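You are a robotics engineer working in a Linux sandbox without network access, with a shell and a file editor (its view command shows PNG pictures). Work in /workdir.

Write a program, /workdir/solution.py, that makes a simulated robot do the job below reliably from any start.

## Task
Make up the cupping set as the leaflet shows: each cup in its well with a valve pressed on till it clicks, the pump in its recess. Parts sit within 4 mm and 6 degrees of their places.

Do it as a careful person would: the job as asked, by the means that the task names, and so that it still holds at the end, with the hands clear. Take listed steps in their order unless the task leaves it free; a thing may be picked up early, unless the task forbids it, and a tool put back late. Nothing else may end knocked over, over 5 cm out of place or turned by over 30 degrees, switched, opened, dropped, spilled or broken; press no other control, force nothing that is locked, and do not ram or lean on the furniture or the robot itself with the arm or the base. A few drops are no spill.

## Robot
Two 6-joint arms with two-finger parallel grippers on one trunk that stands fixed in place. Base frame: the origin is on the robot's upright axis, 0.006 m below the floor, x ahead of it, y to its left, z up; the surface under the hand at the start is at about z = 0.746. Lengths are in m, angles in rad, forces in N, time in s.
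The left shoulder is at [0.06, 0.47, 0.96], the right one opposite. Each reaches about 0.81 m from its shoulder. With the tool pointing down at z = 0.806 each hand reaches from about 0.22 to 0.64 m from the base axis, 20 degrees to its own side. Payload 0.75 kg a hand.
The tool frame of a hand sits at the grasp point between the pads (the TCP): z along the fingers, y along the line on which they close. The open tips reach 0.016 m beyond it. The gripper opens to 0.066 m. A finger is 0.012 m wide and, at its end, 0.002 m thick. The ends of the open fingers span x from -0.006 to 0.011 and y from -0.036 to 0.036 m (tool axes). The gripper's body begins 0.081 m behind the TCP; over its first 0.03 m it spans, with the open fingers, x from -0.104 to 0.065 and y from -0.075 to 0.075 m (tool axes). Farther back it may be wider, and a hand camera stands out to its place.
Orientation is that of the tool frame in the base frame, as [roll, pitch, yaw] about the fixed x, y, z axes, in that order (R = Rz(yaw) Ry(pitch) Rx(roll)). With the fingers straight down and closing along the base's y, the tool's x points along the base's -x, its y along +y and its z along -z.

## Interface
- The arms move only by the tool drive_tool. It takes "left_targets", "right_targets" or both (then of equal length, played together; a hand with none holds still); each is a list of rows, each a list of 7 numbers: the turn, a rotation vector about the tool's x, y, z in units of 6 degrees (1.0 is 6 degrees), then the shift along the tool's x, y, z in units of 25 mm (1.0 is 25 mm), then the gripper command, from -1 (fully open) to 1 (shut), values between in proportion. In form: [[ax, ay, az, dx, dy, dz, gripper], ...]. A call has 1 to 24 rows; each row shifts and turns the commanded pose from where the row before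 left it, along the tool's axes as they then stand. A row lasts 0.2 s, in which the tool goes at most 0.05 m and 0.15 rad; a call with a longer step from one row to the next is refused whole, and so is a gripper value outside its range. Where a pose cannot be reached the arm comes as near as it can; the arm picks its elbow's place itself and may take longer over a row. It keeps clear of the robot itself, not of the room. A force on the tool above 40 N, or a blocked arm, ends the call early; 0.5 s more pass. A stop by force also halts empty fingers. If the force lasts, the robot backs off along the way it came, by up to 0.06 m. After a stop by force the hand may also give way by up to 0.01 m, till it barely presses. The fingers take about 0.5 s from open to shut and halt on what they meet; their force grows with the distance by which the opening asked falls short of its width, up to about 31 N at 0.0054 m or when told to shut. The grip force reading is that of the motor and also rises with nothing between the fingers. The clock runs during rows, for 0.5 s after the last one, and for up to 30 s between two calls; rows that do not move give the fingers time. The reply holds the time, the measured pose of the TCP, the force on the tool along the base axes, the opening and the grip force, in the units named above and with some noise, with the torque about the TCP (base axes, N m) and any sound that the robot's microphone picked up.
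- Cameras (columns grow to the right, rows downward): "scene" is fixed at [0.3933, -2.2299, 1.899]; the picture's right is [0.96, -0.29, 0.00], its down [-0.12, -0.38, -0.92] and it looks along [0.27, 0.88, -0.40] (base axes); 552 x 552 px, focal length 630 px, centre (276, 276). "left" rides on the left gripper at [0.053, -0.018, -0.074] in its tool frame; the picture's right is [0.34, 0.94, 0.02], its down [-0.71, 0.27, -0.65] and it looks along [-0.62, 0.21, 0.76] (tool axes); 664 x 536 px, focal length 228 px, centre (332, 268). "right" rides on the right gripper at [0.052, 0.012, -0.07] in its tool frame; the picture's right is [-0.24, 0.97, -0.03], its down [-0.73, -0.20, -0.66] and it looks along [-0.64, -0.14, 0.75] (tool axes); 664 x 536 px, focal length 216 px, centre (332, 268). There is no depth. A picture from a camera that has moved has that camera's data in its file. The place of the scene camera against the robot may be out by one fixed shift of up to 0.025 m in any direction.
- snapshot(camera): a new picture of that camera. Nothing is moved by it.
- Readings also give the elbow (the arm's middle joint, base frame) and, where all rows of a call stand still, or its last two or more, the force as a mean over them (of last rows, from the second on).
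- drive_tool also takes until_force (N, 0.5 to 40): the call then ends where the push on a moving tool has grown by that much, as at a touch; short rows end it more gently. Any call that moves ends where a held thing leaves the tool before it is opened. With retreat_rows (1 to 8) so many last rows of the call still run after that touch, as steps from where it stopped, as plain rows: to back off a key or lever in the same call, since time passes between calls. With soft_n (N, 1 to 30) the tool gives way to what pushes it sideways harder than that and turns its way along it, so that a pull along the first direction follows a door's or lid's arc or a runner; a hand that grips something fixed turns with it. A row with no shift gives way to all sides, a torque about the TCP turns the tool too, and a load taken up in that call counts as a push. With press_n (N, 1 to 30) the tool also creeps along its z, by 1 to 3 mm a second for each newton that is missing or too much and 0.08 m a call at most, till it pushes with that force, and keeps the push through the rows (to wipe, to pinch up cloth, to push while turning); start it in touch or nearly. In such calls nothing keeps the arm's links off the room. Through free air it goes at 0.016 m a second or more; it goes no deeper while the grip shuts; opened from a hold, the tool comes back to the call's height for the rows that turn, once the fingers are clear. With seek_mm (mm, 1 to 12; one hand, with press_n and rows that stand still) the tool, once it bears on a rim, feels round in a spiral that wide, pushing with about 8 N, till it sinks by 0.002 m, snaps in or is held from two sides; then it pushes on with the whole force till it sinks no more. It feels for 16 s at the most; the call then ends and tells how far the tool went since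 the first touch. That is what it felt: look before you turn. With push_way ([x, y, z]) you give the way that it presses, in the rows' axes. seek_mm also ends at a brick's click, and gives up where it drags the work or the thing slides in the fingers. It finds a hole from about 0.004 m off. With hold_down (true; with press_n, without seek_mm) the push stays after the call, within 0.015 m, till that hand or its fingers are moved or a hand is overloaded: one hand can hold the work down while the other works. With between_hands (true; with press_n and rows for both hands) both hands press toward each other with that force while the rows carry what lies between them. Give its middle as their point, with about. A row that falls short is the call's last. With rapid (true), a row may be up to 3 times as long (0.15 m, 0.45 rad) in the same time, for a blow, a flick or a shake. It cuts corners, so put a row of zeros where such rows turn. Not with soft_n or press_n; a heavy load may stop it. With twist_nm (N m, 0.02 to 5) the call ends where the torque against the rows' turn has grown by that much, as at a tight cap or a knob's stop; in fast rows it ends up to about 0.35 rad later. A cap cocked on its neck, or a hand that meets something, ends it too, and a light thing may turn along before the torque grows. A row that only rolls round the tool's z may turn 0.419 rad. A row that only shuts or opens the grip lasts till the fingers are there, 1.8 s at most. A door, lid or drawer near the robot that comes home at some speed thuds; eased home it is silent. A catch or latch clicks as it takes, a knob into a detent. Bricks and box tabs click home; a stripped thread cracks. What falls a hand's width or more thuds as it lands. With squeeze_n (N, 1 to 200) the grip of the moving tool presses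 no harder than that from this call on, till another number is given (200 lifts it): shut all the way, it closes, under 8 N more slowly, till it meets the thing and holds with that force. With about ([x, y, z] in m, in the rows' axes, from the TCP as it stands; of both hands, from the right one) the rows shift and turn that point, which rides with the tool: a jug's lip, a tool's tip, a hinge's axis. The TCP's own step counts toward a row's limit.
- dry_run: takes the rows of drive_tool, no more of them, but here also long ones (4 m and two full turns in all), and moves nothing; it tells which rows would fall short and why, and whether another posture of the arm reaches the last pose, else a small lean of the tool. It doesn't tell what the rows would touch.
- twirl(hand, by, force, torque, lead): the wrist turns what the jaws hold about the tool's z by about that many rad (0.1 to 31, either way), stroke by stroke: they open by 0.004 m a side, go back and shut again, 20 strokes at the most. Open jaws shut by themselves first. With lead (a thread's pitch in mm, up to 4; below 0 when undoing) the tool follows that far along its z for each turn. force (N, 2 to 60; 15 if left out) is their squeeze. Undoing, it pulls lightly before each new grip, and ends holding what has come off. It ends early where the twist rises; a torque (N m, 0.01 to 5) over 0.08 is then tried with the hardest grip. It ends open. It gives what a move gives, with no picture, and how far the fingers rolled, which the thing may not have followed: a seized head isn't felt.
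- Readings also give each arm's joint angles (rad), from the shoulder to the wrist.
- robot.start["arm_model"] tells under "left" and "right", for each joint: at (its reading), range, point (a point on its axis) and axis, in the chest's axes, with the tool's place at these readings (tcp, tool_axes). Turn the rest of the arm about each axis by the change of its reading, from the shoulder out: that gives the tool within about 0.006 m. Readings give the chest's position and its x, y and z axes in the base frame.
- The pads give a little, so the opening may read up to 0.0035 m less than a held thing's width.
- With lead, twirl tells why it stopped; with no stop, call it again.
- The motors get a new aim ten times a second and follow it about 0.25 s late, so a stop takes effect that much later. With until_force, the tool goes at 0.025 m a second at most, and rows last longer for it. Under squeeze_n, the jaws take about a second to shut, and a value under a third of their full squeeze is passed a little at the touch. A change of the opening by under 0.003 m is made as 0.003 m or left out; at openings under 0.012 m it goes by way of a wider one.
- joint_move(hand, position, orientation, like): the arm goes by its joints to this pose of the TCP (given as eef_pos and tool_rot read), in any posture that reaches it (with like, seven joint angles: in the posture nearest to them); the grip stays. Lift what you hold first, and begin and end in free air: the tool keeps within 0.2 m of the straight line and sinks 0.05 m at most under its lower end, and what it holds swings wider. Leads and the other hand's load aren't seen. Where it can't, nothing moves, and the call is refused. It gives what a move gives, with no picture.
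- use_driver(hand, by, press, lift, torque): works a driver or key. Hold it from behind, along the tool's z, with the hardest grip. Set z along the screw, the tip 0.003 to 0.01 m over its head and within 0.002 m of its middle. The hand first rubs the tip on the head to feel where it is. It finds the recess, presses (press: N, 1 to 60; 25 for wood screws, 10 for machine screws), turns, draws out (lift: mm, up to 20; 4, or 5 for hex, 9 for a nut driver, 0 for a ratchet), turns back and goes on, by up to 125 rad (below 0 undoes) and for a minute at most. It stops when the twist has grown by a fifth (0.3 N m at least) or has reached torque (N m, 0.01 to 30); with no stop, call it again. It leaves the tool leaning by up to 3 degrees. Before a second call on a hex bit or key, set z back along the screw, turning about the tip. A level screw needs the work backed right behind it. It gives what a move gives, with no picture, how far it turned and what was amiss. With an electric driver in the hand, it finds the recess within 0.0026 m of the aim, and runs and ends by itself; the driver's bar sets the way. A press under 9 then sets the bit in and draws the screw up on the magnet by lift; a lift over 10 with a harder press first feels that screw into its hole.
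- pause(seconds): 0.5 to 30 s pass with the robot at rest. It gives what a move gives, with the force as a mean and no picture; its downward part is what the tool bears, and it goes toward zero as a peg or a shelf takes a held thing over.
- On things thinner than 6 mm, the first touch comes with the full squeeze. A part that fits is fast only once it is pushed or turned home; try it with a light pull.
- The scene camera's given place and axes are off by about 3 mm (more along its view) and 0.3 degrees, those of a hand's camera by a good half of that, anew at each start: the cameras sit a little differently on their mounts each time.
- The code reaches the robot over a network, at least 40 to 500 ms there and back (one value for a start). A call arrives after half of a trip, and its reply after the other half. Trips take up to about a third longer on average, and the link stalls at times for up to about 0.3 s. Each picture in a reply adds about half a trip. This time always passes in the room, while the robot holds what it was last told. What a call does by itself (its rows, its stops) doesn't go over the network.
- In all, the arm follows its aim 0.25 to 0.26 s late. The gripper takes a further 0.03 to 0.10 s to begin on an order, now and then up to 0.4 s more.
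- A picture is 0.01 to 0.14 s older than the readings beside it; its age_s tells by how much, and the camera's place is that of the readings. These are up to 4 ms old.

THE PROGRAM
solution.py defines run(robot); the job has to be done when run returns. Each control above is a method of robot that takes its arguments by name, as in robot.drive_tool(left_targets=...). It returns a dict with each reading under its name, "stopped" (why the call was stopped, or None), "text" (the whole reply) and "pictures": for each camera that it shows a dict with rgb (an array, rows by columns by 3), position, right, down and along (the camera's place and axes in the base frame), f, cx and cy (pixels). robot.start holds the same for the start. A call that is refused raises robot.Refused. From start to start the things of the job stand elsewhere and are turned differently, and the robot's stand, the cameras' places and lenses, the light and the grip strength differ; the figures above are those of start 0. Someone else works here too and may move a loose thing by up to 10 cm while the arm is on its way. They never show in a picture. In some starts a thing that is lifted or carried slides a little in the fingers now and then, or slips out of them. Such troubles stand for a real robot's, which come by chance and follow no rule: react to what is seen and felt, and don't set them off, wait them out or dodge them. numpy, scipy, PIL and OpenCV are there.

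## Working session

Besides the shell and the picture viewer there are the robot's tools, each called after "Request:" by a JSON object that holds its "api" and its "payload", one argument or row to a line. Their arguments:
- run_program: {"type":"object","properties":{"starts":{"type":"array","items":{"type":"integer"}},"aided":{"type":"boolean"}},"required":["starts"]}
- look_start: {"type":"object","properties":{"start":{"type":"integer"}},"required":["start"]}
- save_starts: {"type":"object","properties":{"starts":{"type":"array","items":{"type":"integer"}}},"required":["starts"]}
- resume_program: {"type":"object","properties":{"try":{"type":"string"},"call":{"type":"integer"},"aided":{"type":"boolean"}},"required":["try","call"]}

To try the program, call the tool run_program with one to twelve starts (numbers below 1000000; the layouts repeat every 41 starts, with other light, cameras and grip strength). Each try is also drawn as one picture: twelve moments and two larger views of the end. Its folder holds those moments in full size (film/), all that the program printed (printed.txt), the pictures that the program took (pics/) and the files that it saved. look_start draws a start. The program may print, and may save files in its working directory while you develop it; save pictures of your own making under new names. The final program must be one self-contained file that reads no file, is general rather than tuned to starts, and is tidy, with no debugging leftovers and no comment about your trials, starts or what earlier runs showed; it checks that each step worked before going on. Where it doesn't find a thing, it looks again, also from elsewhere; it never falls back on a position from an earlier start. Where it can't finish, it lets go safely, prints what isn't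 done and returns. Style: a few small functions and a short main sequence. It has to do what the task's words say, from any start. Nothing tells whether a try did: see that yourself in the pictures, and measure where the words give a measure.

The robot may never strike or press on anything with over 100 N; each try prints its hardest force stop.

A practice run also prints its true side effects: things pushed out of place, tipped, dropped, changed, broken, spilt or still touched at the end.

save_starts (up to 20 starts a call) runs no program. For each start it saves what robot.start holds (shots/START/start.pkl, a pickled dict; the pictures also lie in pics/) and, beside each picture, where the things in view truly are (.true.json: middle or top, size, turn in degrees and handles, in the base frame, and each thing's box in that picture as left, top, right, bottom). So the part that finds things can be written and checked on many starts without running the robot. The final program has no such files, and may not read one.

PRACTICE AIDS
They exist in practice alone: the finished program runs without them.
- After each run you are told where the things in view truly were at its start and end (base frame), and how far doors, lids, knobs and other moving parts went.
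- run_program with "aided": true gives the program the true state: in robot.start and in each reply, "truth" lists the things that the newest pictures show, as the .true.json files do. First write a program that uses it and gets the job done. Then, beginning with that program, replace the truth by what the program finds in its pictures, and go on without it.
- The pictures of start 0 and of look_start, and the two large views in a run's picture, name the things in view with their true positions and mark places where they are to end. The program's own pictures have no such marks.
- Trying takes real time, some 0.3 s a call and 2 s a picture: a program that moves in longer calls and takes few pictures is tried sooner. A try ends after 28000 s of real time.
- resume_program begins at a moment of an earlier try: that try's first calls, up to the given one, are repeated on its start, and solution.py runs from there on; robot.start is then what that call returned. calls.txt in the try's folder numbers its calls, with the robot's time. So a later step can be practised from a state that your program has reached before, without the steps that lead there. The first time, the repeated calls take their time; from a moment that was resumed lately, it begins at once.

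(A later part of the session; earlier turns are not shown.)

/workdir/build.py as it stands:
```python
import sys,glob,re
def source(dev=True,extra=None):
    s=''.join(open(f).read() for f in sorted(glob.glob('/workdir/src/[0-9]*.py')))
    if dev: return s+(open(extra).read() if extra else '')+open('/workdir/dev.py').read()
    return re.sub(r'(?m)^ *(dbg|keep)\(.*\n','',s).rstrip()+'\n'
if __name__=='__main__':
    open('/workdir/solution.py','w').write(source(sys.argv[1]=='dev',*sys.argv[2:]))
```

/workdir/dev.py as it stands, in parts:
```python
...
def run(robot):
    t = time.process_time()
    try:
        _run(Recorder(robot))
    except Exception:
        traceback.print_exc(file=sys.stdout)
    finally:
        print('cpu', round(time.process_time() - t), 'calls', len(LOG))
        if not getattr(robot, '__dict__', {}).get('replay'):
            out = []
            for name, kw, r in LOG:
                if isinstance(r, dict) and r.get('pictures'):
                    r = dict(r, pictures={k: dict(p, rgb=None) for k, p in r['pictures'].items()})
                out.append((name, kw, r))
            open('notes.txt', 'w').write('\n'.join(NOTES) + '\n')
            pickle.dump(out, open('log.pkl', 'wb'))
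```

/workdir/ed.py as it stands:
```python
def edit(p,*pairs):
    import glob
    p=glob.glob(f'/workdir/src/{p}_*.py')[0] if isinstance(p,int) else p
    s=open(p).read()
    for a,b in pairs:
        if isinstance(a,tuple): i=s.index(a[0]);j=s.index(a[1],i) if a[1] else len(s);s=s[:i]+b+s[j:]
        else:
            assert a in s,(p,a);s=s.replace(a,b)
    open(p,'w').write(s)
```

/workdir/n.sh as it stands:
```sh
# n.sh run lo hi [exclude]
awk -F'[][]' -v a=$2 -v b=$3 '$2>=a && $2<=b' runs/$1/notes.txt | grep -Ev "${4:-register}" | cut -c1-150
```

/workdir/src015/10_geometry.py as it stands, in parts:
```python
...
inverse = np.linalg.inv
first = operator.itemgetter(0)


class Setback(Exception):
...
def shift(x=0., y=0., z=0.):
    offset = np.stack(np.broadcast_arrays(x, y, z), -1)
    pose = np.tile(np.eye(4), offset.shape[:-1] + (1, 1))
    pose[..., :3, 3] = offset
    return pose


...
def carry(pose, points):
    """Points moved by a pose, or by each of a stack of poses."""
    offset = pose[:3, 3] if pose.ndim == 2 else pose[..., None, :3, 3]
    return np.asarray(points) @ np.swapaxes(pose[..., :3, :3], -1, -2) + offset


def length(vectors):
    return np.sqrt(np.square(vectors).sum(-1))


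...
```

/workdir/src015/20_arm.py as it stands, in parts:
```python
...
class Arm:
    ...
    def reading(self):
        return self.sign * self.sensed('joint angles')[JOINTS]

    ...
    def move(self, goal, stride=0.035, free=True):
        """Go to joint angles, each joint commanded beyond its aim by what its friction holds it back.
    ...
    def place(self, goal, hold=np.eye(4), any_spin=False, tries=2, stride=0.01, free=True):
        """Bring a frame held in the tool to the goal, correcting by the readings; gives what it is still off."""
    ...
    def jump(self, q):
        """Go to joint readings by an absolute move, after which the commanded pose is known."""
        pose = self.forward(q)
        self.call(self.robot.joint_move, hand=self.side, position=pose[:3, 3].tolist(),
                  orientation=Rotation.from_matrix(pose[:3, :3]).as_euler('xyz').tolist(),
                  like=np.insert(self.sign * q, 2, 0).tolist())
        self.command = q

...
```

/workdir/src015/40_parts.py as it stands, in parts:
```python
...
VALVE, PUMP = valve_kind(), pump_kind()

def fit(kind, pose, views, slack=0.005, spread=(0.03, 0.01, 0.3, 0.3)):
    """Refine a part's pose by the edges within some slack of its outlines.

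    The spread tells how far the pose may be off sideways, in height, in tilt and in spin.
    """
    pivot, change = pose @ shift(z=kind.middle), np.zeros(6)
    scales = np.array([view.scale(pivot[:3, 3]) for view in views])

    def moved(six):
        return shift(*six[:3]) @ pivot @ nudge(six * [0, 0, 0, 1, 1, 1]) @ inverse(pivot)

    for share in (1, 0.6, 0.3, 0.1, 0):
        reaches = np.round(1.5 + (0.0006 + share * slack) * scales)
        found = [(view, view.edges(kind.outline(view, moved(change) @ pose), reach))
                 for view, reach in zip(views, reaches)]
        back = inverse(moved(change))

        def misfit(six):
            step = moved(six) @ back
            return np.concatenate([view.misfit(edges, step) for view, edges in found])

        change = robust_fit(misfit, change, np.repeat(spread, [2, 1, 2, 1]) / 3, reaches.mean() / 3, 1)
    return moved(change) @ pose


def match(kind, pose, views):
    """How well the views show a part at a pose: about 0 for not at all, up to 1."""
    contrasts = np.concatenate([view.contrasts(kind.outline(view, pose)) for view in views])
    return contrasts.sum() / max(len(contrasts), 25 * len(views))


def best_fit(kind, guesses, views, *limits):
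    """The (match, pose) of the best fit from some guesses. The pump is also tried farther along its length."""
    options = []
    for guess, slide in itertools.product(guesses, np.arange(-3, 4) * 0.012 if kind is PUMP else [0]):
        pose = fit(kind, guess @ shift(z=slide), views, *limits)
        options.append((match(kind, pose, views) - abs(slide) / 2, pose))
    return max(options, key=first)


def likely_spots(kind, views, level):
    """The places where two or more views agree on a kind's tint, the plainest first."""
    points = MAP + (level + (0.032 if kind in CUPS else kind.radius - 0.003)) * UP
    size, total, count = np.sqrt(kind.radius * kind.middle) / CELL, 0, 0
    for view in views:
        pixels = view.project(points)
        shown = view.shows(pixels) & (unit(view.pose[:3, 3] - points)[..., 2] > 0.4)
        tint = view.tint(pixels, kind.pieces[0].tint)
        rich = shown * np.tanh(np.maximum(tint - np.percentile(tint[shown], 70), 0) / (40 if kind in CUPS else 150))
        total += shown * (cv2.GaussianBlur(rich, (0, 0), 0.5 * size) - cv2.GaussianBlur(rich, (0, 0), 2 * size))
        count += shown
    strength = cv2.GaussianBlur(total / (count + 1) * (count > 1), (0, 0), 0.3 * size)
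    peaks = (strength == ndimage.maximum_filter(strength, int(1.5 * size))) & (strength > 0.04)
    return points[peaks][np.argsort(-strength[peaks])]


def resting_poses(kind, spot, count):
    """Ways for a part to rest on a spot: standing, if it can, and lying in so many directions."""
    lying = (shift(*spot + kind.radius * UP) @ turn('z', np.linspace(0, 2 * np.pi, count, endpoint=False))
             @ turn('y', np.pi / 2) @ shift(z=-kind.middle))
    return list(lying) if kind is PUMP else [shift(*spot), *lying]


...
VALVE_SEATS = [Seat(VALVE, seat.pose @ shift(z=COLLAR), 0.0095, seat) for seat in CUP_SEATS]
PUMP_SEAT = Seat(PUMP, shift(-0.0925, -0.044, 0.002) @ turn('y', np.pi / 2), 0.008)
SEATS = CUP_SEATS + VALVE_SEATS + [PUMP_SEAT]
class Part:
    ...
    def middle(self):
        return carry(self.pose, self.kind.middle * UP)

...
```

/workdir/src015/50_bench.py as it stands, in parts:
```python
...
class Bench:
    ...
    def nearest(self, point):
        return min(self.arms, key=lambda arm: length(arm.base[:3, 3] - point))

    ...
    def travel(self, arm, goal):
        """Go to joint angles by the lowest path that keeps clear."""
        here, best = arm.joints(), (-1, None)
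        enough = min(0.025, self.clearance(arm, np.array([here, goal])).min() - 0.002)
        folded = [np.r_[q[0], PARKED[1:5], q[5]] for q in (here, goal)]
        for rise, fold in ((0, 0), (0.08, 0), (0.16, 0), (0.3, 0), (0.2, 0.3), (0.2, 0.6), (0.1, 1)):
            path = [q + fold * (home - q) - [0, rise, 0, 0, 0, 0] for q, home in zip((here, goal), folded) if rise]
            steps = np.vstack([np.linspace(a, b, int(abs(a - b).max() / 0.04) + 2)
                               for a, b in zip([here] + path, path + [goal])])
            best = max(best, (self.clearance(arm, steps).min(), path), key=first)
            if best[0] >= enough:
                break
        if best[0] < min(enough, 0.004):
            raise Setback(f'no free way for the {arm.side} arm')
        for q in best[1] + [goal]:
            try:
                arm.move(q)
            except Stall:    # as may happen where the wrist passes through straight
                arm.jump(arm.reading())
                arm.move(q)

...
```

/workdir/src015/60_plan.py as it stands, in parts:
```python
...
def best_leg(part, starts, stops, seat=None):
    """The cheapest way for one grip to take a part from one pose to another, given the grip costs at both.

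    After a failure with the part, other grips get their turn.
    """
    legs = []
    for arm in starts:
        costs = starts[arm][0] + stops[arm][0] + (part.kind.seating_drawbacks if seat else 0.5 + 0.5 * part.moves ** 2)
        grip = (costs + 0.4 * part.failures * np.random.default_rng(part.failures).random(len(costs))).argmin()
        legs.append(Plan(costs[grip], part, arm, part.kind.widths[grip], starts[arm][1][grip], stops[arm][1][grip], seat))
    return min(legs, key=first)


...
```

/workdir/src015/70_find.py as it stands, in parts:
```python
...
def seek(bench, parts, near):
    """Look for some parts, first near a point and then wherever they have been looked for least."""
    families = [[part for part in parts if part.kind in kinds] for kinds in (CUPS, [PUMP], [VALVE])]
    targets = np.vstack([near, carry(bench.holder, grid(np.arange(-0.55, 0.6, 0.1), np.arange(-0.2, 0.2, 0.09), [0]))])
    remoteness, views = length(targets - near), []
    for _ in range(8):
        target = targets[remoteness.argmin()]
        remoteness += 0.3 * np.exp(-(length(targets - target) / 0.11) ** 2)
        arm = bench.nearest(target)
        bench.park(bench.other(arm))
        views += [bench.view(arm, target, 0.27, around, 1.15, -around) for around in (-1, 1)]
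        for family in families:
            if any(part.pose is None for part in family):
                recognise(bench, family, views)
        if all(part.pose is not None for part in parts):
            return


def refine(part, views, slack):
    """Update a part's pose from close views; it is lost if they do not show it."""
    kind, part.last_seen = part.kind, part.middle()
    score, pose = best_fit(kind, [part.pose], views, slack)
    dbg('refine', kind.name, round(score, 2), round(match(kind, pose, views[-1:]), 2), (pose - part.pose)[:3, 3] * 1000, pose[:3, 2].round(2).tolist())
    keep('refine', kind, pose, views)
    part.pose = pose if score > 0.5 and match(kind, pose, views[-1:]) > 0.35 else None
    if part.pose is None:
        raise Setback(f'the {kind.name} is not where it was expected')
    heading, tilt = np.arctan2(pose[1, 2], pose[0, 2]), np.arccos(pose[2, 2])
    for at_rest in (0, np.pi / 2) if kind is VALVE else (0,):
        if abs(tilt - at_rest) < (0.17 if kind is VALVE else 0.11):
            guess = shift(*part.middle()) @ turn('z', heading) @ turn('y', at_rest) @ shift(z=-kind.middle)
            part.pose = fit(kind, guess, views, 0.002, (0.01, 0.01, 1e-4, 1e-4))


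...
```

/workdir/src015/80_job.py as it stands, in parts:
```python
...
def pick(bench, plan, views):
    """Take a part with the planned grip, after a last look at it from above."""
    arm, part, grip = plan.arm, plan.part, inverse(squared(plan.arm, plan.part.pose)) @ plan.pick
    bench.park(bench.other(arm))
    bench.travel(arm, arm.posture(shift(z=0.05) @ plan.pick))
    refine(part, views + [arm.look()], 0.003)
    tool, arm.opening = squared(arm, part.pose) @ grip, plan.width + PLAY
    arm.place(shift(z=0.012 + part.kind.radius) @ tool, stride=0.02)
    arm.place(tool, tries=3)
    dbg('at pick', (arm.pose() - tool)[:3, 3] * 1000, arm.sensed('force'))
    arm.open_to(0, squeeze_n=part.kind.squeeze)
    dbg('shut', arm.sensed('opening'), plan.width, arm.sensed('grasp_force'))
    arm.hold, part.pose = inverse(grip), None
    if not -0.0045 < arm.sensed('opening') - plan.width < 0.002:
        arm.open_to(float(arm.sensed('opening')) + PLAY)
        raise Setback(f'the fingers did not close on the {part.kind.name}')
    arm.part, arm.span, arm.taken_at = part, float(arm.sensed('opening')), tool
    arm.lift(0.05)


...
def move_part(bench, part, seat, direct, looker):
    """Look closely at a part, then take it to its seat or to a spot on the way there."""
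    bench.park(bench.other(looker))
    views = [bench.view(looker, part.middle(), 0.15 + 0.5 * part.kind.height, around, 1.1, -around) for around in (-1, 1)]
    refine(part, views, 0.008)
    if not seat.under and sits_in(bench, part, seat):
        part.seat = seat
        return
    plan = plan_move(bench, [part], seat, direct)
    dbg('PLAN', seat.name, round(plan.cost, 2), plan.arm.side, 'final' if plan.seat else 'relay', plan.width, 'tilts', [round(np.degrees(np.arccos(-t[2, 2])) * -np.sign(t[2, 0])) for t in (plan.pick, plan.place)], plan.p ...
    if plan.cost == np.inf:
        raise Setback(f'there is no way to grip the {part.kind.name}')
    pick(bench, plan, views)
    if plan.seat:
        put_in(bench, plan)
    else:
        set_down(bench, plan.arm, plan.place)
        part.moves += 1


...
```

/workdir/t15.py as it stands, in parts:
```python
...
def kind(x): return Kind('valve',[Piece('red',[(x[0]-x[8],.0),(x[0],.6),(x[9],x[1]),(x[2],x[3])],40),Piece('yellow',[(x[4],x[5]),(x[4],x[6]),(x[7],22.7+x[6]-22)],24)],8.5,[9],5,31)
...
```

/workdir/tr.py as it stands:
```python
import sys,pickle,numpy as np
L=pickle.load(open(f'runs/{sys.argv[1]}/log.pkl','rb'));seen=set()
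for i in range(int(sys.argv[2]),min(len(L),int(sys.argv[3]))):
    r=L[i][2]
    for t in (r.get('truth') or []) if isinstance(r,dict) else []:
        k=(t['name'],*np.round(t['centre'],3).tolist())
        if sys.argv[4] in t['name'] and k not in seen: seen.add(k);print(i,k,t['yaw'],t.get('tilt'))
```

View /tmp/m.png

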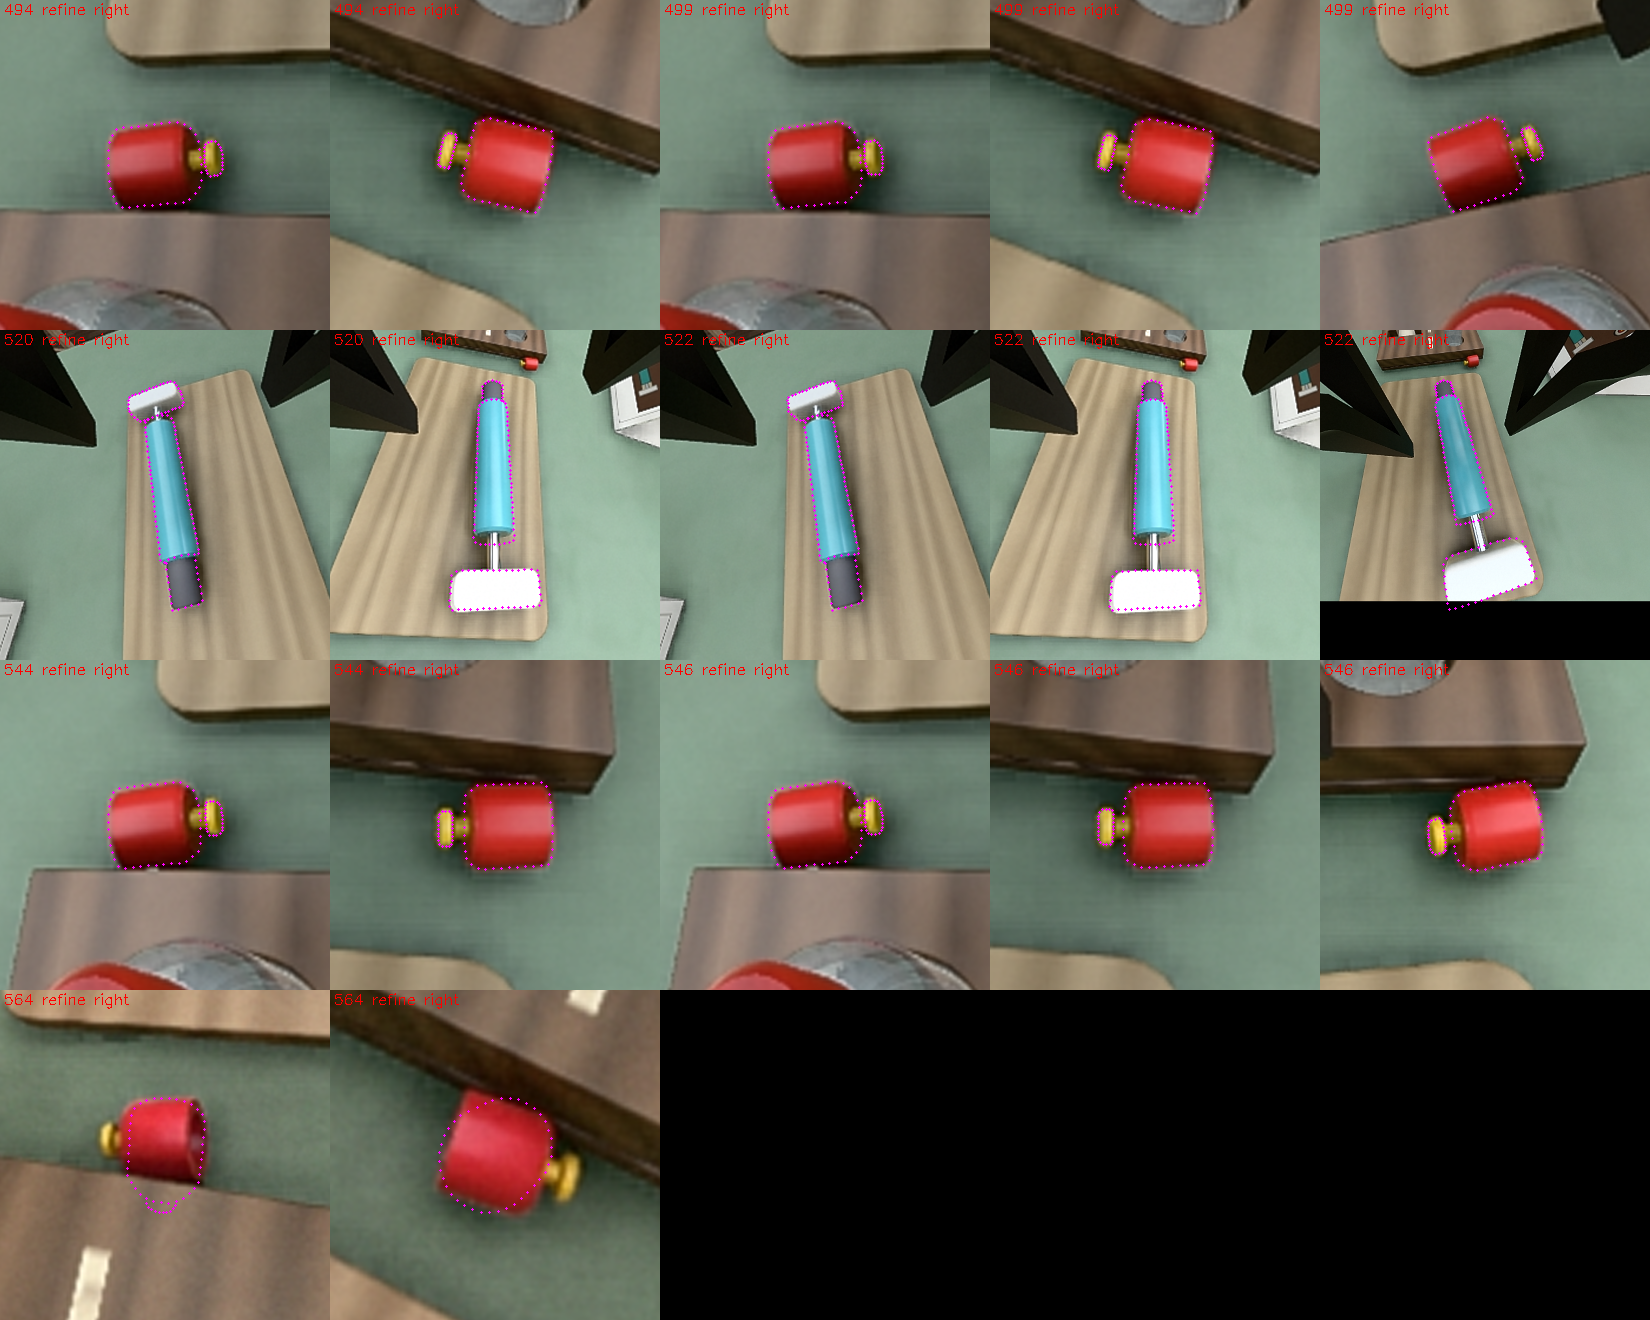

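```bash
cd /workdir && bash n.sh 015_start10 604 692 "register|shut|at pick" | cut -c1-135; bash n.sh 015_start21 617 682 "register|shut|at pick" | cut -c1-135; python3 tr.py 015_start21 630 682 pump;  python3 tr.py 015_start10 618 692 pump
```

```text
[604] refine pump 0.8 0.77 [-1.2 0.3 -1.4] [0.5, 0.86, 0.01] | true [3, 2, 2] T0
[604] CONFIRM the pump [249.7 10.8]
[604] PLAN the pump 1.02 right final 0.03 tilts [-6, -6] [385.6 -48.9 765.6] [508.2 -71.4 780.7]
[606] refine pump 0.81 0.85 [-0.4 -0.7 -0.2] [0.5, 0.86, 0.01] | true [3, 2, 3] T0
[617] held [(0.86), (0.7)] 0.79 0.79 [ 0.4 -0.2 0.1] [ 0. -0. -0.1] | true [5, 7, 4] T1
[621] held [(0.85), (0.8)] 0.83 0.84 [0. 0.2 0.3] [-0. 0. -0.5] | true [3, 7, 5] T1
[622] above [-0.4 -0.5 10. ] [0.7, 1.08, 0.7, 0.08, 1.3, 2.3]
[623] lowered False [0.5 0.3 6.8] [-1.5 -1.7 2.9]
[623] CAUGHT
[626] held [(0.82), (0.83)] 0.72 0.82 [-0.4 0. -3.8] [0.2 0. 2.1] TURNED | true [5, 7, 4] T1
[627] above [0.3 0.7 9.8] [0.69, 1.05, 0.76, 0.11, 1.24, 2.28]
[628] lowered False [-0.1 0.4 5.8] [0. 0.5 1.9]
[628] CAUGHT
[631] held [(0.86), (0.79)] 0.68 0.83 [ 0.1 -0.4 -5.3] [-0.2 0.1 2.8] TURNED | true [5, 7, 4] T2
[633] above [ 2.7 1.4 14.9] [0.68, 1.0, 0.85, 0.15, 1.16, 2.24]
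[635] lowered True [1.1 0.5 3.6] [-3.3 -2.6 2. ]
[640] refine pump 0.78 0.8 [-0.7 -2. -1.4] [-0.05, -1.0, 0.07] | true [3, 5, 5] T5
[640] CONFIRM the pump [ 2.1 12.1]
[640] SETBACK the pump is not in place
[648] refine pump 0.74 0.75 [ 0.1 0.2 -2.7] [-0.04, -1.0, 0.09] | true [4, 6, 4] T5
[648] CONFIRM the pump [ 1.8 12.3]
[648] PLAN the pump 1.78 right final 0.03 tilts [-1, -6] [507.2 -91.7 782.5] [507.2 -91.3 780.7]
[651] refine pump 0.74 0.8 [ 0.9 -0.4 -2. ] [-0.05, -0.99, 0.1] | true [4, 5, 3] T5
[663] held [(0.83), (0.88)] 0.86 0.88 [ 0.7 -0. 2.9] [-0.3 0. -0.9] | true [4, 5, 4] T0
[667] held [(0.88), (0.84)] 0.85 0.86 [-0.3 0.7 0.2] [-0.2 0. -0.5] | true [4, 6, 4] T1
[669] above [ 2.3 1.4 12. ] [0.67, 1.0, 0.85, 0.08, 1.21, 2.27]
[670] lowered False [3.9 0.5 6.8] [-4.4 -1.8 4.2]
[670] CAUGHT
[673] held [(0.88), (0.87)] 0.74 0.87 [ 0.2 -1.1 -4.9] [-0.2 0. 2. ] TURNED | true [3, 5, 5] T3
[675] above [-0.8 -0.9 8.5] [0.67, 0.98, 0.9, 0.11, 1.18, 2.24]
[677] lowered True [-0.1 -0.5 0.5] [ 0.3 0.3 11.8]
[682] refine pump 0.78 0.7 [-2. 1.2 0. ] [-0.03, -1.0, -0.0] | true [4, 7, 5] T0
[682] CONFIRM the pump [2.3 0.1]
[688] refine valve 0.0 0.0 [0. 0. 0.] [0.0, 0.0, 1.0] | true [7, 75, 5] T0
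[688] refine valve 1.0 0.99 [-0.9 -0.7 0.4] [-0.07, 0.0, 1.0] | true [2, 5, 5] T0
[688] CONFIRM the valve on the large cup [1.8 0.3]
[688] refine valve 0.99 0.99 [ 0.2 -0.3 0.4] [-0.06, 0.01, 1.0] | true [2, 5, 5] T0
[688] CONFIRM the valve on the medium cup [0.6 0.3]
[688] refine valve 1.0 1.0 [0.2 1.4 0.5] [-0.08, -0.0, 1.0] | true [2, 5, 5] T0
[688] CONFIRM the valve on the small cup [1.5 0.2]
[688] refine slim cup 0.89 0.9 [-1.3 -1.4 0.1] [-0.0, 0.02, 1.0] | true [3, 3, 5] T0
[688] CONFIRM the slim cup [1.5 0.1]
[688] refine pump 0.7 0.76 [-1.7 22.2 1.5] [-0.03, -1.0, -0.0] | true [3, 28, 6] T0
[688] CONFIRM the pump [22.2 1.5]
[617] refine pump 0.83 0.82 [-0.3 -0.7 -2.8] [0.51, -0.86, 0.0] | true [-6, -3, 0] T0
[617] CONFIRM the pump [271.5 8. ]
[617] PLAN the pump 0.28 left final 0.03 tilts [1, 1] [429.8 84.8 760.6] [397.6 351.7 773.6]
[619] refine pump 0.82 0.79 [-0.6 -0.2 -0.7] [0.51, -0.86, 0.0] | true [-7, -4, 0] T0
[631] held [(0.83), (0.8)] 0.81 0.81 [-0.6 -0.3 0.8] [ 0. 0. -0.1] | true [-3, -3, -1] T1
[635] held [(0.82), (0.75)] 0.78 0.78 [-0.1 -0.1 -0.2] [-0.1 -0.1 -0.1] | true [-3, -3, 0] T0
[636] above [ 0.4 -0.1 9.7] [-0.33, 0.38, 2.08, -0.02, 0.66, 0.64]
[638] lowered True [ 2.1 -0.7 1.1] [-1.5 -1. 3.3]
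[643] refine pump 0.63 0.46 [-8.1 11.9 0.6] [0.58, -0.81, 0.03] | true [-13, 10, -3] T5
[643] CONFIRM the pump [14.6 5.9]
[643] SETBACK the pump is not in place
[652] refine pump 0.75 0.73 [ 9.6 -13.4 -2.9] [0.58, -0.81, 0.09] | true [-3, -3, 0] T5
[652] CONFIRM the pump [ 2.2 13.8]
[652] PLAN the pump 0.32 left final 0.03 tilts [6, 1] [398.9 351.6 775.2] [397.6 351.7 773.6]
[654] refine pump 0.76 0.77 [-0.4 -0.4 0.6] [0.58, -0.81, 0.08] | true [-4, -3, 0] T5
[667] held [(0.81), (0.7)] 0.74 0.78 [-0.9 -0.7 0.4] [0.2 0.2 0.4] | true [-3, -3, 0] T1
[671] held [(0.85), (0.67)] 0.74 0.78 [ 0.1 0.6 -0.1] [0.1 0.1 0.4] | true [-2, -3, 0] T1
[673] above [0.4 0. 9. ] [-0.33, 0.38, 2.09, -0.01, 0.66, 0.63]
[675] lowered True [ 0.9 -0.2 0.9] [-1.7 0.3 0.8]
[680] refine pump 0.84 0.91 [ 0. 0.9 -0.1] [0.57, -0.82, -0.01] | true [-2, -2, -1] T0
[680] CONFIRM the pump [0.9 1.1]
630 ('hand pump', 0.399, 0.362, 0.798) -55.0 1
632 ('hand pump', 0.398, 0.362, 0.78) -55.0 1
633 ('hand pump', 0.395, 0.363, 0.776) -55.0 0
636 ('hand pump', 0.395, 0.363, 0.773) -55.0 0
637 ('hand pump', 0.396, 0.362, 0.767) -55.0 3
638 ('hand pump', 0.397, 0.362, 0.765) -55.0 4
639 ('hand pump', 0.397, 0.362, 0.764) -54.0 5
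660 ('hand pump', 0.395, 0.361, 0.764) -54.0 5
661 ('hand pump', 0.394, 0.362, 0.811) -54.0 5
662 ('hand pump', 0.394, 0.363, 0.791) -55.0 1
668 ('hand pump', 0.394, 0.363, 0.775) -54.0 1
669 ('hand pump', 0.393, 0.363, 0.775) -55.0 1
672 ('hand pump', 0.393, 0.363, 0.773) -54.0 0
673 ('hand pump', 0.395, 0.363, 0.772) -55.0 1
674 ('hand pump', 0.394, 0.363, 0.765) -55.0 1
675 ('hand pump', 0.395, 0.363, 0.764) -55.0 1
676 ('hand pump', 0.394, 0.363, 0.758) -55.0 0
618 ('hand pump', 0.502, -0.067, 0.779) -93.0 1
619 ('hand pump', 0.503, -0.068, 0.777) -93.0 1
622 ('hand pump', 0.505, -0.067, 0.776) -93.0 1
623 ('hand pump', 0.506, -0.067, 0.772) -93.0 1
624 ('hand pump', 0.506, -0.067, 0.776) -93.0 1
627 ('hand pump', 0.504, -0.066, 0.776) -93.0 0
628 ('hand pump', 0.503, -0.066, 0.772) -93.0 2
629 ('hand pump', 0.503, -0.067, 0.78) -93.0 2
632 ('hand pump', 0.503, -0.069, 0.776) -93.0 0
633 ('hand pump', 0.507, -0.066, 0.781) -93.0 1
634 ('hand pump', 0.503, -0.068, 0.77) -92.0 3
635 ('hand pump', 0.505, -0.067, 0.769) -93.0 3
636 ('hand pump', 0.505, -0.067, 0.766) -93.0 5
657 ('hand pump', 0.504, -0.067, 0.766) -93.0 5
658 ('hand pump', 0.501, -0.071, 0.807) -93.0 6
659 ('hand pump', 0.505, -0.065, 0.796) -93.0 0
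664 ('hand pump', 0.505, -0.065, 0.782) -93.0 1
665 ('hand pump', 0.506, -0.064, 0.782) -93.0 1
668 ('hand pump', 0.504, -0.066, 0.775) -93.0 1
669 ('hand pump', 0.508, -0.065, 0.778) -93.0 1
670 ('hand pump', 0.508, -0.066, 0.771) -93.0 3
671 ('hand pump', 0.508, -0.066, 0.778) -93.0 3
674 ('hand pump', 0.506, -0.063, 0.777) -93.0 1
675 ('hand pump', 0.504, -0.065, 0.775) -93.0 1
676 ('hand pump', 0.503, -0.065, 0.767) -93.0 1
677 ('hand pump', 0.505, -0.065, 0.767) -92.0 1
678 ('hand pump', 0.505, -0.066, 0.761) -92.0 0
```

```bash
cd /workdir && cat > e_.py <<'E'
from ed import edit
edit(10,("first = operator.itemgetter(0)\n","first = operator.itemgetter(0)\nchance = np.random.default_rng(0)\n"))
edit(40,(("def best_fit(","def likely_spots("),'''def best_fit(kind, guesses, views, slack, *spread):
    """The (match, pose) of the best fit from some guesses. With much slack, the pump is also slid along its length."""
    options = []
    for guess, slide in itertools.product(guesses, np.arange(-3, 4) * 0.012 if kind is PUMP and slack > 0.005 else [0]):
        pose = fit(kind, guess @ shift(z=slide), views, slack, *spread)
        options.append((match(kind, pose, views) - abs(slide), pose))
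    return max(options, key=first)


'''),("shift(-0.0925, -0.044, 0.002)","shift(-0.0932, -0.044, 0.002)"),("def fit(kind, pose, views, slack=0.005,","def fit(kind, pose, views, slack,"))
edit(50,(("        for rise, fold in (","            steps = np.vstack"),'''        rises = sorted(itertools.product((0, 0.04, 0.09, 0.16, 0.3), repeat=2), key=lambda pair: max(pair) + sum(pair))
        for pair, fold in [(pair, 0) for pair in rises] + [((0.2, 0.2), 0.3), ((0.2, 0.2), 0.6), ((0.1, 0.1), 1)]:
            path = [q + fold * (home - q) - [0, rise, 0, 0, 0, 0]
                    for q, home, rise in zip((here, goal), folded, pair) if rise]
'''),
("""        for q in best[1] + [goal]:
            try:
                arm.move(q)""","""        stride = 0.018 if arm.part else 0.035
        for q in best[1] + [goal]:
            try:
                arm.move(q, stride)"""),("                arm.jump(arm.reading())\n                arm.move(q)","                arm.jump(arm.reading())\n                arm.move(q, stride)"))
edit(60,(("        costs = starts[arm][0] + stops","        legs.append"),'''        way = length((starts[arm][1] - stops[arm][1])[:, :3, 3])
        extra = part.kind.seating_drawbacks if seat else 0.5 + 0.5 * part.moves ** 2 + (part.kind.drawbacks > 1) * 2 * way
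        costs = starts[arm][0] + stops[arm][0] + extra
        grip = (costs + 0.4 * part.failures * chance.random(len(costs))).argmin()
'''))
edit(70,(("    remoteness, views = length","        arm = bench.nearest(target)"),'''    remoteness, views = length(targets - near), []
    for reach in np.linspace(0.1, 0.25, 8):
        target = targets[remoteness.argmin()]
        remoteness += 3 * reach * np.exp(-(length(targets - target) / reach) ** 2)
'''),
("for around in (-1, 1)]\n        for family","for around in chance.normal((-1, 1), 0.3)]\n        for family"),
("def refine(part, views, slack):","def refine(part, views, slack, guesses=()):"),("best_fit(kind, [part.pose], views, slack)","best_fit(kind, [part.pose, *guesses], views, slack)"))
edit(80,("    refine(part, views, 0.008)\n","    spot = np.r_[part.middle()[:2], carry(part.pose, part.kind.skin)[:, 2].min()]\n    refine(part, views, 0.008, resting_poses(VALVE, spot, 10) if part.kind is VALVE else ())\n"),
("    arm.place(tool, tries=3)\n","    arm.place(shift(z=-0.001) @ tool, tries=4)\n"))
edit('dev.py',("        traceback.print_exc(file=sys.stdout)","        print(traceback.format_exc()[-(60 if 'too many' in traceback.format_exc()[-40:] else 1500):])"))
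E
python3 e_.py && python3 build.py dev && python3 t5.py 13 && grep -h "at pick" runs/015*/notes.txt | python3 -c "
import sys,re,numpy as np
a=np.array([[float(x) for x in re.findall(r'-?\d+\.\d*',l.split('at pick')[1])] for l in sys.stdin]);print(len(a),a.mean(0).round(1),a.std(0).round(1),abs(a).max(0))"
```

```text
13 11 15 moves/11  va_r* 4.1 d0.64
70 [ 0.1  0.1 -0.1 -0.3  0.5  0.9] [0.7 0.5 0.9 2.9 2.2 1.6] [2.3 1.4 3.8 6.8 7.1 6.9]
```

Request:
{"api": "run_program", "payload": {
  "starts": [51,54,1,5,23,27,37,39],
  "aided": true
}}

```text
start 51: the program ran to its end; ended at 1279 s after 623 calls; force stops 0; side effects: none; picture: runs/016_start51/film.png
truly, at the start (base frame, m): cupping holder middle [0.549, -0.066, 0.75], turned -93.0 degrees; broad vacuum cup middle [0.589, 0.201, 0.78], turned 17.0 degrees; large vacuum cup middle [0.502, 0.254, 0.78], turned -91.0 degrees; medium vacuum cup middle [0.599, 0.284, 0.78], turned 108.0 degrees; small vacuum cup middle [0.478, 0.354, 0.78], turned 170.0 degrees; slim vacuum cup middle [0.534, 0.331, 0.78], turned -119.0 degrees; hand pump middle [0.541, -0.393, 0.763], turned 90.0 degrees; red valve middle [0.42, -0.467, 0.748], turned -178.0 degrees; red valve middle [0.468, -0.329, 0.759], turned 87.0 degrees; red valve middle [0.481, -0.435, 0.757], turned -19.0 degrees; red valve middle [0.541, -0.234, 0.748], turned -85.0 degrees; red valve middle [0.575, -0.518, 0.748], turned 175.0 degrees; valve board middle [0.514, -0.379, 0.744], turned -93.0 degrees; vacuum cup board middle [0.547, 0.251, 0.744], turned -91.0 degrees
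truly, at the end (base frame, m): cupping holder middle [0.55, -0.066, 0.75], turned -93.0 degrees; broad vacuum cup middle [0.596, 0.048, 0.779], turned -15.0 degrees; large vacuum cup middle [0.591, -0.023, 0.779], turned -109.0 degrees; medium vacuum cup middle [0.589, -0.085, 0.779], turned 52.0 degrees; small vacuum cup middle [0.587, -0.142, 0.779], turned 109.0 degrees; slim vacuum cup middle [0.585, -0.194, 0.779], turned 174.0 degrees; hand pump middle [0.504, -0.066, 0.762], turned -93.0 degrees; red valve middle [0.587, -0.142, 0.814], turned -161.0 degrees; red valve middle [0.591, -0.023, 0.814], turned 109.0 degrees; red valve middle [0.596, 0.048, 0.814], turned 150.0 degrees; red valve middle [0.585, -0.194, 0.814], turned 165.0 degrees; red valve middle [0.589, -0.085, 0.814], turned -59.0 degrees; valve board middle [0.514, -0.379, 0.744], turned -93.0 degrees; vacuum cup board middle [0.547, 0.251, 0.744], turned -91.0 degrees
Setback: the valve is not where it was expected.
The set is made up.
cpu 95 calls 624

start 54: the program ran to its end; ended at 1339 s after 666 calls; force stops 0; side effects: none; picture: runs/016_start54/film.png
truly, at the start (base frame, m): cupping holder middle [0.52, 0.037, 0.742], turned -80.0 degrees; broad vacuum cup middle [0.476, 0.296, 0.772], turned 9.0 degrees; large vacuum cup middle [0.397, 0.331, 0.772], turned -80.0 degrees; medium vacuum cup middle [0.456, 0.424, 0.772], turned -1.0 degrees; small vacuum cup middle [0.412, 0.248, 0.772], turned -80.0 degrees; slim vacuum cup middle [0.474, 0.355, 0.772], turned -72.0 degrees; hand pump middle [0.593, -0.283, 0.755], turned -77.0 degrees; red valve middle [0.549, -0.434, 0.739], turned -165.0 degrees; red valve middle [0.596, -0.123, 0.739],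 turned 106.0 degrees; red valve middle [0.516, -0.292, 0.748], turned -28.0 degrees; red valve middle [0.543, -0.356, 0.748], turned 30.0 degrees; red valve middle [0.629, -0.418, 0.739], turned -14.0 degrees; vacuum cup board middle [0.442, 0.337, 0.735], turned -80.0 degrees; valve board middle [0.566, -0.274, 0.735], turned -81.0 degrees
truly, at the end (base frame, m): cupping holder middle [0.52, 0.037, 0.742], turned -80.0 degrees; broad vacuum cup middle [0.539, 0.158, 0.771], turned -2.0 degrees; large vacuum cup middle [0.552, 0.088, 0.771], turned -54.0 degrees; medium vacuum cup middle [0.564, 0.028, 0.771], turned 114.0 degrees; small vacuum cup middle [0.571, -0.03, 0.771], turned -102.0 degrees; slim vacuum cup middle [0.582, -0.08, 0.771], turned -154.0 degrees; hand pump middle [0.476, 0.028, 0.754], turned -80.0 degrees; red valve middle [0.571, -0.03, 0.805], turned 173.0 degrees; red valve middle [0.552, 0.088, 0.805], turned -111.0 degrees; red valve middle [0.564, 0.028, 0.805], turned -120.0 degrees; red valve middle [0.539, 0.158, 0.805], turned -139.0 degrees; red valve middle [0.582, -0.08, 0.805], turned -155.0 degrees; vacuum cup board middle [0.442, 0.337, 0.735], turned -80.0 degrees; valve board middle [0.566, -0.274, 0.735], turned -81.0 degrees
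Setback: the valve is not where it was expected.
Not in place: the broad cup.
cpu 92 calls 667

start 1: the program ran to its end; ended at 1195 s after 595 calls; force stops 0; side effects: none; picture: runs/016_start1/film.png
truly, at the start (base frame, m): cupping holder middle [0.482, -0.006, 0.742], turned -84.0 degrees; broad vacuum cup middle [0.5, 0.246, 0.772], turned 147.0 degrees; large vacuum cup middle [0.397, 0.299, 0.772], turned -87.0 degrees; medium vacuum cup middle [0.465, 0.311, 0.772], turned 123.0 degrees; small vacuum cup middle [0.401, 0.215, 0.772], turned -87.0 degrees; slim vacuum cup middle [0.373, 0.384, 0.772], turned 54.0 degrees; hand pump middle [0.505, -0.318, 0.755], turned 95.0 degrees; red valve middle [0.49, -0.21, 0.748], turned 72.0 degrees; red valve middle [0.351, -0.443, 0.739], turned 2.0 degrees; red valve middle [0.41, -0.33, 0.748], turned -33.0 degrees; red valve middle [0.43, -0.367, 0.748], turned -34.0 degrees; red valve middle [0.466, -0.474, 0.739], turned -46.0 degrees; valve board middle [0.475, -0.32, 0.735], turned -85.0 degrees; vacuum cup board middle [0.442, 0.3, 0.735], turned -87.0 degrees
truly, at the end (base frame, m): cupping holder middle [0.482, -0.006, 0.742], turned -84.0 degrees; broad vacuum cup middle [0.51, 0.113, 0.771], turned 135.0 degrees; large vacuum cup middle [0.518, 0.044, 0.771], turned -61.0 degrees; medium vacuum cup middle [0.523, -0.02, 0.771], turned -133.0 degrees; small vacuum cup middle [0.529, -0.077, 0.771], turned -132.0 degrees; slim vacuum cup middle [0.533, -0.129, 0.771], turned -18.0 degrees; hand pump middle [0.438, -0.013, 0.754], turned -84.0 degrees; red valve middle [0.51, 0.113, 0.805], turned 159.0 degrees; red valve middle [0.533, -0.129, 0.805], turned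 -139.0 degrees; red valve middle [0.529, -0.077, 0.805], turned -157.0 degrees; red valve middle [0.523, -0.02, 0.805], turned -150.0 degrees; red valve middle [0.518, 0.044, 0.805], turned 35.0 degrees; vacuum cup board middle [0.442, 0.3, 0.735], turned -87.0 degrees; valve board middle [0.475, -0.32, 0.735], turned -85.0 degrees
The set is made up.
cpu 79 calls 596

start 5: the program ran to its end; ended at 1138 s after 578 calls; force stops 0; side effects: none; picture: runs/016_start5/film.png
truly, at the start (base frame, m): cupping holder middle [0.425, -0.058, 0.757], turned -101.0 degrees; broad vacuum cup middle [0.495, 0.201, 0.787], turned -101.0 degrees; large vacuum cup middle [0.428, 0.267, 0.787], turned -110.0 degrees; medium vacuum cup middle [0.472, 0.31, 0.787], turned 37.0 degrees; small vacuum cup middle [0.399, 0.188, 0.787], turned -110.0 degrees; slim vacuum cup middle [0.425, 0.334, 0.787], turned -111.0 degrees; hand pump middle [0.42, -0.382, 0.77], turned 95.0 degrees; red valve middle [0.408, -0.25, 0.754], turned 98.0 degrees; red valve middle [0.337, -0.451, 0.763], turned 14.0 degrees; red valve middle [0.292, -0.446, 0.763], turned -26.0 degrees; red valve middle [0.284, -0.393, 0.757], turned 108.0 degrees; red valve middle [0.293, -0.518, 0.754], turned -77.0 degrees; valve board middle [0.372, -0.379, 0.751], turned -102.0 degrees; vacuum cup board middle [0.47, 0.25, 0.751], turned -110.0 degrees; cupping set leaflet middle [0.694, -0.14, 0.879], turned -91.0 degrees
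truly, at the end (base frame, m): cupping holder middle [0.425, -0.057, 0.757], turned -101.0 degrees; broad vacuum cup middle [0.486, 0.049, 0.786], turned -114.0 degrees; large vacuum cup middle [0.474, -0.02, 0.786], turned -164.0 degrees; medium vacuum cup middle [0.462, -0.082, 0.786], turned 175.0 degrees; small vacuum cup middle [0.451, -0.138, 0.786], turned -132.0 degrees; slim vacuum cup middle [0.44, -0.19, 0.786], turned -171.0 degrees; hand pump middle [0.382, -0.051, 0.769], turned -102.0 degrees; red valve middle [0.451, -0.138, 0.82], turned -150.0 degrees; red valve middle [0.474, -0.02, 0.82], turned 147.0 degrees; red valve middle [0.462, -0.082, 0.82], turned -144.0 degrees; red valve middle [0.44, -0.19, 0.82], turned -172.0 degrees; red valve middle [0.486, 0.049, 0.82], turned 26.0 degrees; valve board middle [0.372, -0.379, 0.751], turned -102.0 degrees; vacuum cup board middle [0.47, 0.25, 0.751], turned -110.0 degrees
Setback: the right arm stalled.
The set is made up.
cpu 80 calls 579

start 23: the program ran to its end; ended at 1126 s after 520 calls; force stops 0; side effects: none; picture: runs/016_start23/film.png
truly, at the start (base frame, m): cupping holder middle [0.371, 0.081, 0.745], turned -77.0 degrees; broad vacuum cup middle [0.319, 0.396, 0.775], turned 124.0 degrees; large vacuum cup middle [0.231, 0.356, 0.775], turned -76.0 degrees; medium vacuum cup middle [0.283, 0.468, 0.775], turned 57.0 degrees; small vacuum cup middle [0.251, 0.274, 0.775], turned -76.0 degrees; slim vacuum cup middle [0.192, 0.433, 0.775], turned -167.0 degrees; hand pump middle [0.511, -0.362, 0.758], turned 83.0 degrees; red valve middle [0.393, -0.308, 0.752], turned -20.0 degrees; red valve middle [0.389, -0.09, 0.743], turned 73.0 degrees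; red valve middle [0.339, -0.301, 0.743], turned -151.0 degrees; red valve middle [0.35, -0.363, 0.743], turned 126.0 degrees; red valve middle [0.47, -0.209, 0.752], turned -35.0 degrees; valve board middle [0.422, -0.247, 0.739], turned -78.0 degrees; vacuum cup board middle [0.275, 0.365, 0.739], turned -76.0 degrees; cupping set leaflet middle [0.68, 0.178, 0.867], turned -77.0 degrees
truly, at the end (base frame, m): cupping holder middle [0.37, 0.085, 0.745], turned -78.0 degrees; broad vacuum cup middle [0.385, 0.206, 0.774], turned 100.0 degrees; large vacuum cup middle [0.399, 0.138, 0.774], turned -99.0 degrees; medium vacuum cup middle [0.413, 0.076, 0.774], turned -37.0 degrees; small vacuum cup middle [0.426, 0.021, 0.774], turned 4.0 degrees; hand pump middle [0.511, -0.362, 0.758], turned 83.0 degrees; red valve middle [0.413, 0.076, 0.809], turned -131.0 degrees; red valve middle [0.386, -0.092, 0.745], turned -3.0 degrees; red valve middle [0.399, 0.138, 0.809], turned -56.0 degrees; red valve middle [0.254, -0.14, 0.743], turned -150.0 degrees; red valve middle [0.426, 0.021, 0.809], turned -109.0 degrees; valve board middle [0.422, -0.247, 0.739], turned -78.0 degrees; vacuum cup board middle [0.275, 0.365, 0.739], turned -76.0 degrees; cupping set leaflet middle [0.68, 0.178, 0.867], turned -77.0 degrees
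Setback: the left arm fell short of its aim.
Setback: stopped in row 4 (left hand): the arm was blocked (hand on the robot's body); the commanded pose is now the measured one.
Setback: the left arm stalled.
Setback: it found no way there; nothing moved.
Setback: it found no way there; nothing moved.
Setback: the left arm stalled.
Setback: the fingers did not close on the valve.
^^^^^^^^^^^^^^^^^^^^^^^^^^^
RuntimeError: too many setbacks

cpu 140 calls 521

start 27: the program ran to its end; ended at 1195 s after 596 calls; force stops 0; side effects: none; picture: runs/016_start27/film.png
truly, at the start (base frame, m): cupping holder middle [0.432, -0.003, 0.743], turned -82.0 degrees; broad vacuum cup middle [0.431, 0.255, 0.773], turned -103.0 degrees; large vacuum cup middle [0.316, 0.316, 0.773], turned -82.0 degrees; medium vacuum cup middle [0.207, 0.382, 0.753], turned 73.0 degrees; small vacuum cup middle [0.328, 0.233, 0.773], turned -82.0 degrees; slim vacuum cup middle [0.299, 0.385, 0.773], turned 148.0 degrees; hand pump middle [0.494, -0.308, 0.756], turned -74.0 degrees; red valve middle [0.4, -0.378, 0.749], turned 155.0 degrees; red valve middle [0.403, -0.262, 0.752], turned 99.0 degrees; red valve middle [0.397, -0.322, 0.749], turned 37.0 degrees; red valve middle [0.482, -0.417, 0.749], turned -123.0 degrees; red valve middle [0.436, -0.459, 0.74], turned -62.0 degrees; valve board middle [0.458, -0.302, 0.736], turned -81.0 degrees; vacuum cup board middle [0.36, 0.32, 0.736], turned -82.0 degrees
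truly, at the end (base frame, m): cupping holder middle [0.432, -0.003, 0.743], turned -82.0 degrees; broad vacuum cup middle [0.457, 0.116, 0.772], turned -116.0 degrees; large vacuum cup middle [0.466, 0.047, 0.772], turned -59.0 degrees; medium vacuum cup middle [0.263, 0.064, 0.754], turned 30.0 degrees; small vacuum cup middle [0.48, -0.072, 0.772], turned 115.0 degrees; slim vacuum cup middle [0.488, -0.124, 0.772], turned 77.0 degrees; hand pump middle [0.388, -0.011, 0.755], turned -82.0 degrees; red valve middle [0.399, -0.38, 0.749], turned -114.0 degrees; red valve middle [0.466, 0.047, 0.806], turned -91.0 degrees; red valve middle [0.48, -0.072, 0.806], turned -120.0 degrees; red valve middle [0.488, -0.124, 0.806], turned -146.0 degrees; red valve middle [0.457, 0.116, 0.806], turned -26.0 degrees; vacuum cup board middle [0.36, 0.32, 0.736], turned -82.0 degrees; valve board middle [0.458, -0.302, 0.736], turned -80.0 degrees; cupping set leaflet middle [0.7, 0.085, 0.865], turned -93.0 degrees
Setback: the left arm stalled.
Setback: the left arm stalled.
Setback: the left arm stalled.
Setback: the left arm stalled.
Setback: the left arm stalled.
Setback: the left arm stalled.
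Setback: the left arm stalled.
Setback: the left arm stalled.
Setback: the left arm stalled.
Setback: the left arm stalled.
Setback: it found no way there; nothing moved.
Setback: the left arm stalled.
Setback: the left arm stalled.
^^^^^^^^^^^^^^^^^^^^^^^^^^^
RuntimeError: too many setbacks

cpu 138 calls 597

start 37: the program ran to its end; ended at 1501 s after 635 calls; force stops 0; side effects: none; picture: runs/016_start37/film.png
truly, at the start (base frame, m): cupping holder middle [0.443, 0.062, 0.755], turned -94.0 degrees; broad vacuum cup middle [0.508, 0.316, 0.785], turned 148.0 degrees; large vacuum cup middle [0.416, 0.38, 0.785], turned -92.0 degrees; medium vacuum cup middle [0.515, 0.392, 0.785], turned -22.0 degrees; small vacuum cup middle [0.413, 0.296, 0.785], turned -92.0 degrees; slim vacuum cup middle [0.439, 0.449, 0.785], turned 139.0 degrees; hand pump middle [0.415, -0.257, 0.768], turned -95.0 degrees; red valve middle [0.42, -0.373, 0.761], turned -162.0 degrees; red valve middle [0.451, -0.11, 0.752], turned 101.0 degrees; red valve middle [0.361, -0.382, 0.752], turned -94.0 degrees; red valve middle [0.343, -0.27, 0.761], turned 66.0 degrees; red valve middle [0.35, -0.328, 0.761], turned -154.0 degrees; valve board middle [0.385, -0.254, 0.748], turned -95.0 degrees; vacuum cup board middle [0.461, 0.377, 0.748], turned -92.0 degrees; cupping set leaflet middle [0.732, -0.004, 0.876], turned -101.0 degrees
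truly, at the end (base frame, m): cupping holder middle [0.443, 0.062, 0.755], turned -94.0 degrees; broad vacuum cup middle [0.491, 0.174, 0.784], turned 133.0 degrees; large vacuum cup middle [0.485, 0.106, 0.784], turned -115.0 degrees; medium vacuum cup middle [0.483, 0.041, 0.784], turned -59.0 degrees; small vacuum cup middle [0.477, -0.016, 0.784], turned 104.0 degrees; slim vacuum cup middle [0.475, -0.066, 0.784], turned 61.0 degrees; hand pump middle [0.399, 0.065, 0.767], turned -94.0 degrees; red valve middle [0.483, 0.041, 0.818], turned 122.0 degrees; red valve middle [0.491, 0.174, 0.818], turned -20.0 degrees; red valve middle [0.485, 0.106, 0.818], turned 130.0 degrees; red valve middle [0.477, -0.016, 0.818], turned -161.0 degrees; vacuum cup board middle [0.461, 0.377, 0.748], turned -92.0 degrees; valve board middle [0.385, -0.254, 0.748], turned -95.0 degrees
The set is made up.
cpu 115 calls 636

start 39: the program ran to its end; ended at 1102 s after 551 calls; force stops 0; side effects: none; picture: runs/016_start39/film.png
truly, at the start (base frame, m): cupping holder middle [0.456, 0.001, 0.756], turned -98.0 degrees; broad vacuum cup middle [0.568, 0.273, 0.783], turned -129.0 degrees; large vacuum cup middle [0.478, 0.377, 0.786], turned -138.0 degrees; medium vacuum cup middle [0.537, 0.377, 0.786], turned 163.0 degrees; small vacuum cup middle [0.494, 0.214, 0.786], turned 135.0 degrees; slim vacuum cup middle [0.416, 0.422, 0.786], turned -168.0 degrees; hand pump middle [0.448, -0.268, 0.769], turned -115.0 degrees; red valve middle [0.337, -0.205, 0.765], turned 80.0 degrees; red valve middle [0.322, -0.316, 0.763], turned -146.0 degrees; red valve middle [0.261, -0.385, 0.756], turned -137.0 degrees; red valve middle [0.415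, -0.417, 0.763], turned 74.0 degrees; red valve middle [0.32, -0.47, 0.753], turned -162.0 degrees; vacuum cup board middle [0.474, 0.313, 0.75], turned -100.0 degrees; valve board middle [0.368, -0.308, 0.75], turned -100.0 degrees; cupping set leaflet middle [0.793, -0.025, 0.878], turned -97.0 degrees
truly, at the end (base frame, m): cupping holder middle [0.456, 0.001, 0.756], turned -98.0 degrees; broad vacuum cup middle [0.511, 0.109, 0.785], turned -155.0 degrees; large vacuum cup middle [0.501, 0.039, 0.785], turned -172.0 degrees; medium vacuum cup middle [0.493, -0.022, 0.785], turned -77.0 degrees; small vacuum cup middle [0.485, -0.079, 0.785], turned 84.0 degrees; slim vacuum cup middle [0.478, -0.13, 0.785], turned 115.0 degrees; hand pump middle [0.413, 0.007, 0.768], turned -99.0 degrees; red valve middle [0.501, 0.039, 0.819], turned -64.0 degrees; red valve middle [0.511, 0.109, 0.819], turned 125.0 degrees; red valve middle [0.493, -0.022, 0.819], turned 95.0 degrees; red valve middle [0.485, -0.079, 0.819], turned -142.0 degrees; red valve middle [0.478, -0.13, 0.819], turned 51.0 degrees; valve board middle [0.366, -0.306, 0.75], turned -101.0 degrees; vacuum cup board middle [0.474, 0.313, 0.75], turned -100.0 degrees
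The set is made up.
cpu 78 calls 552
```

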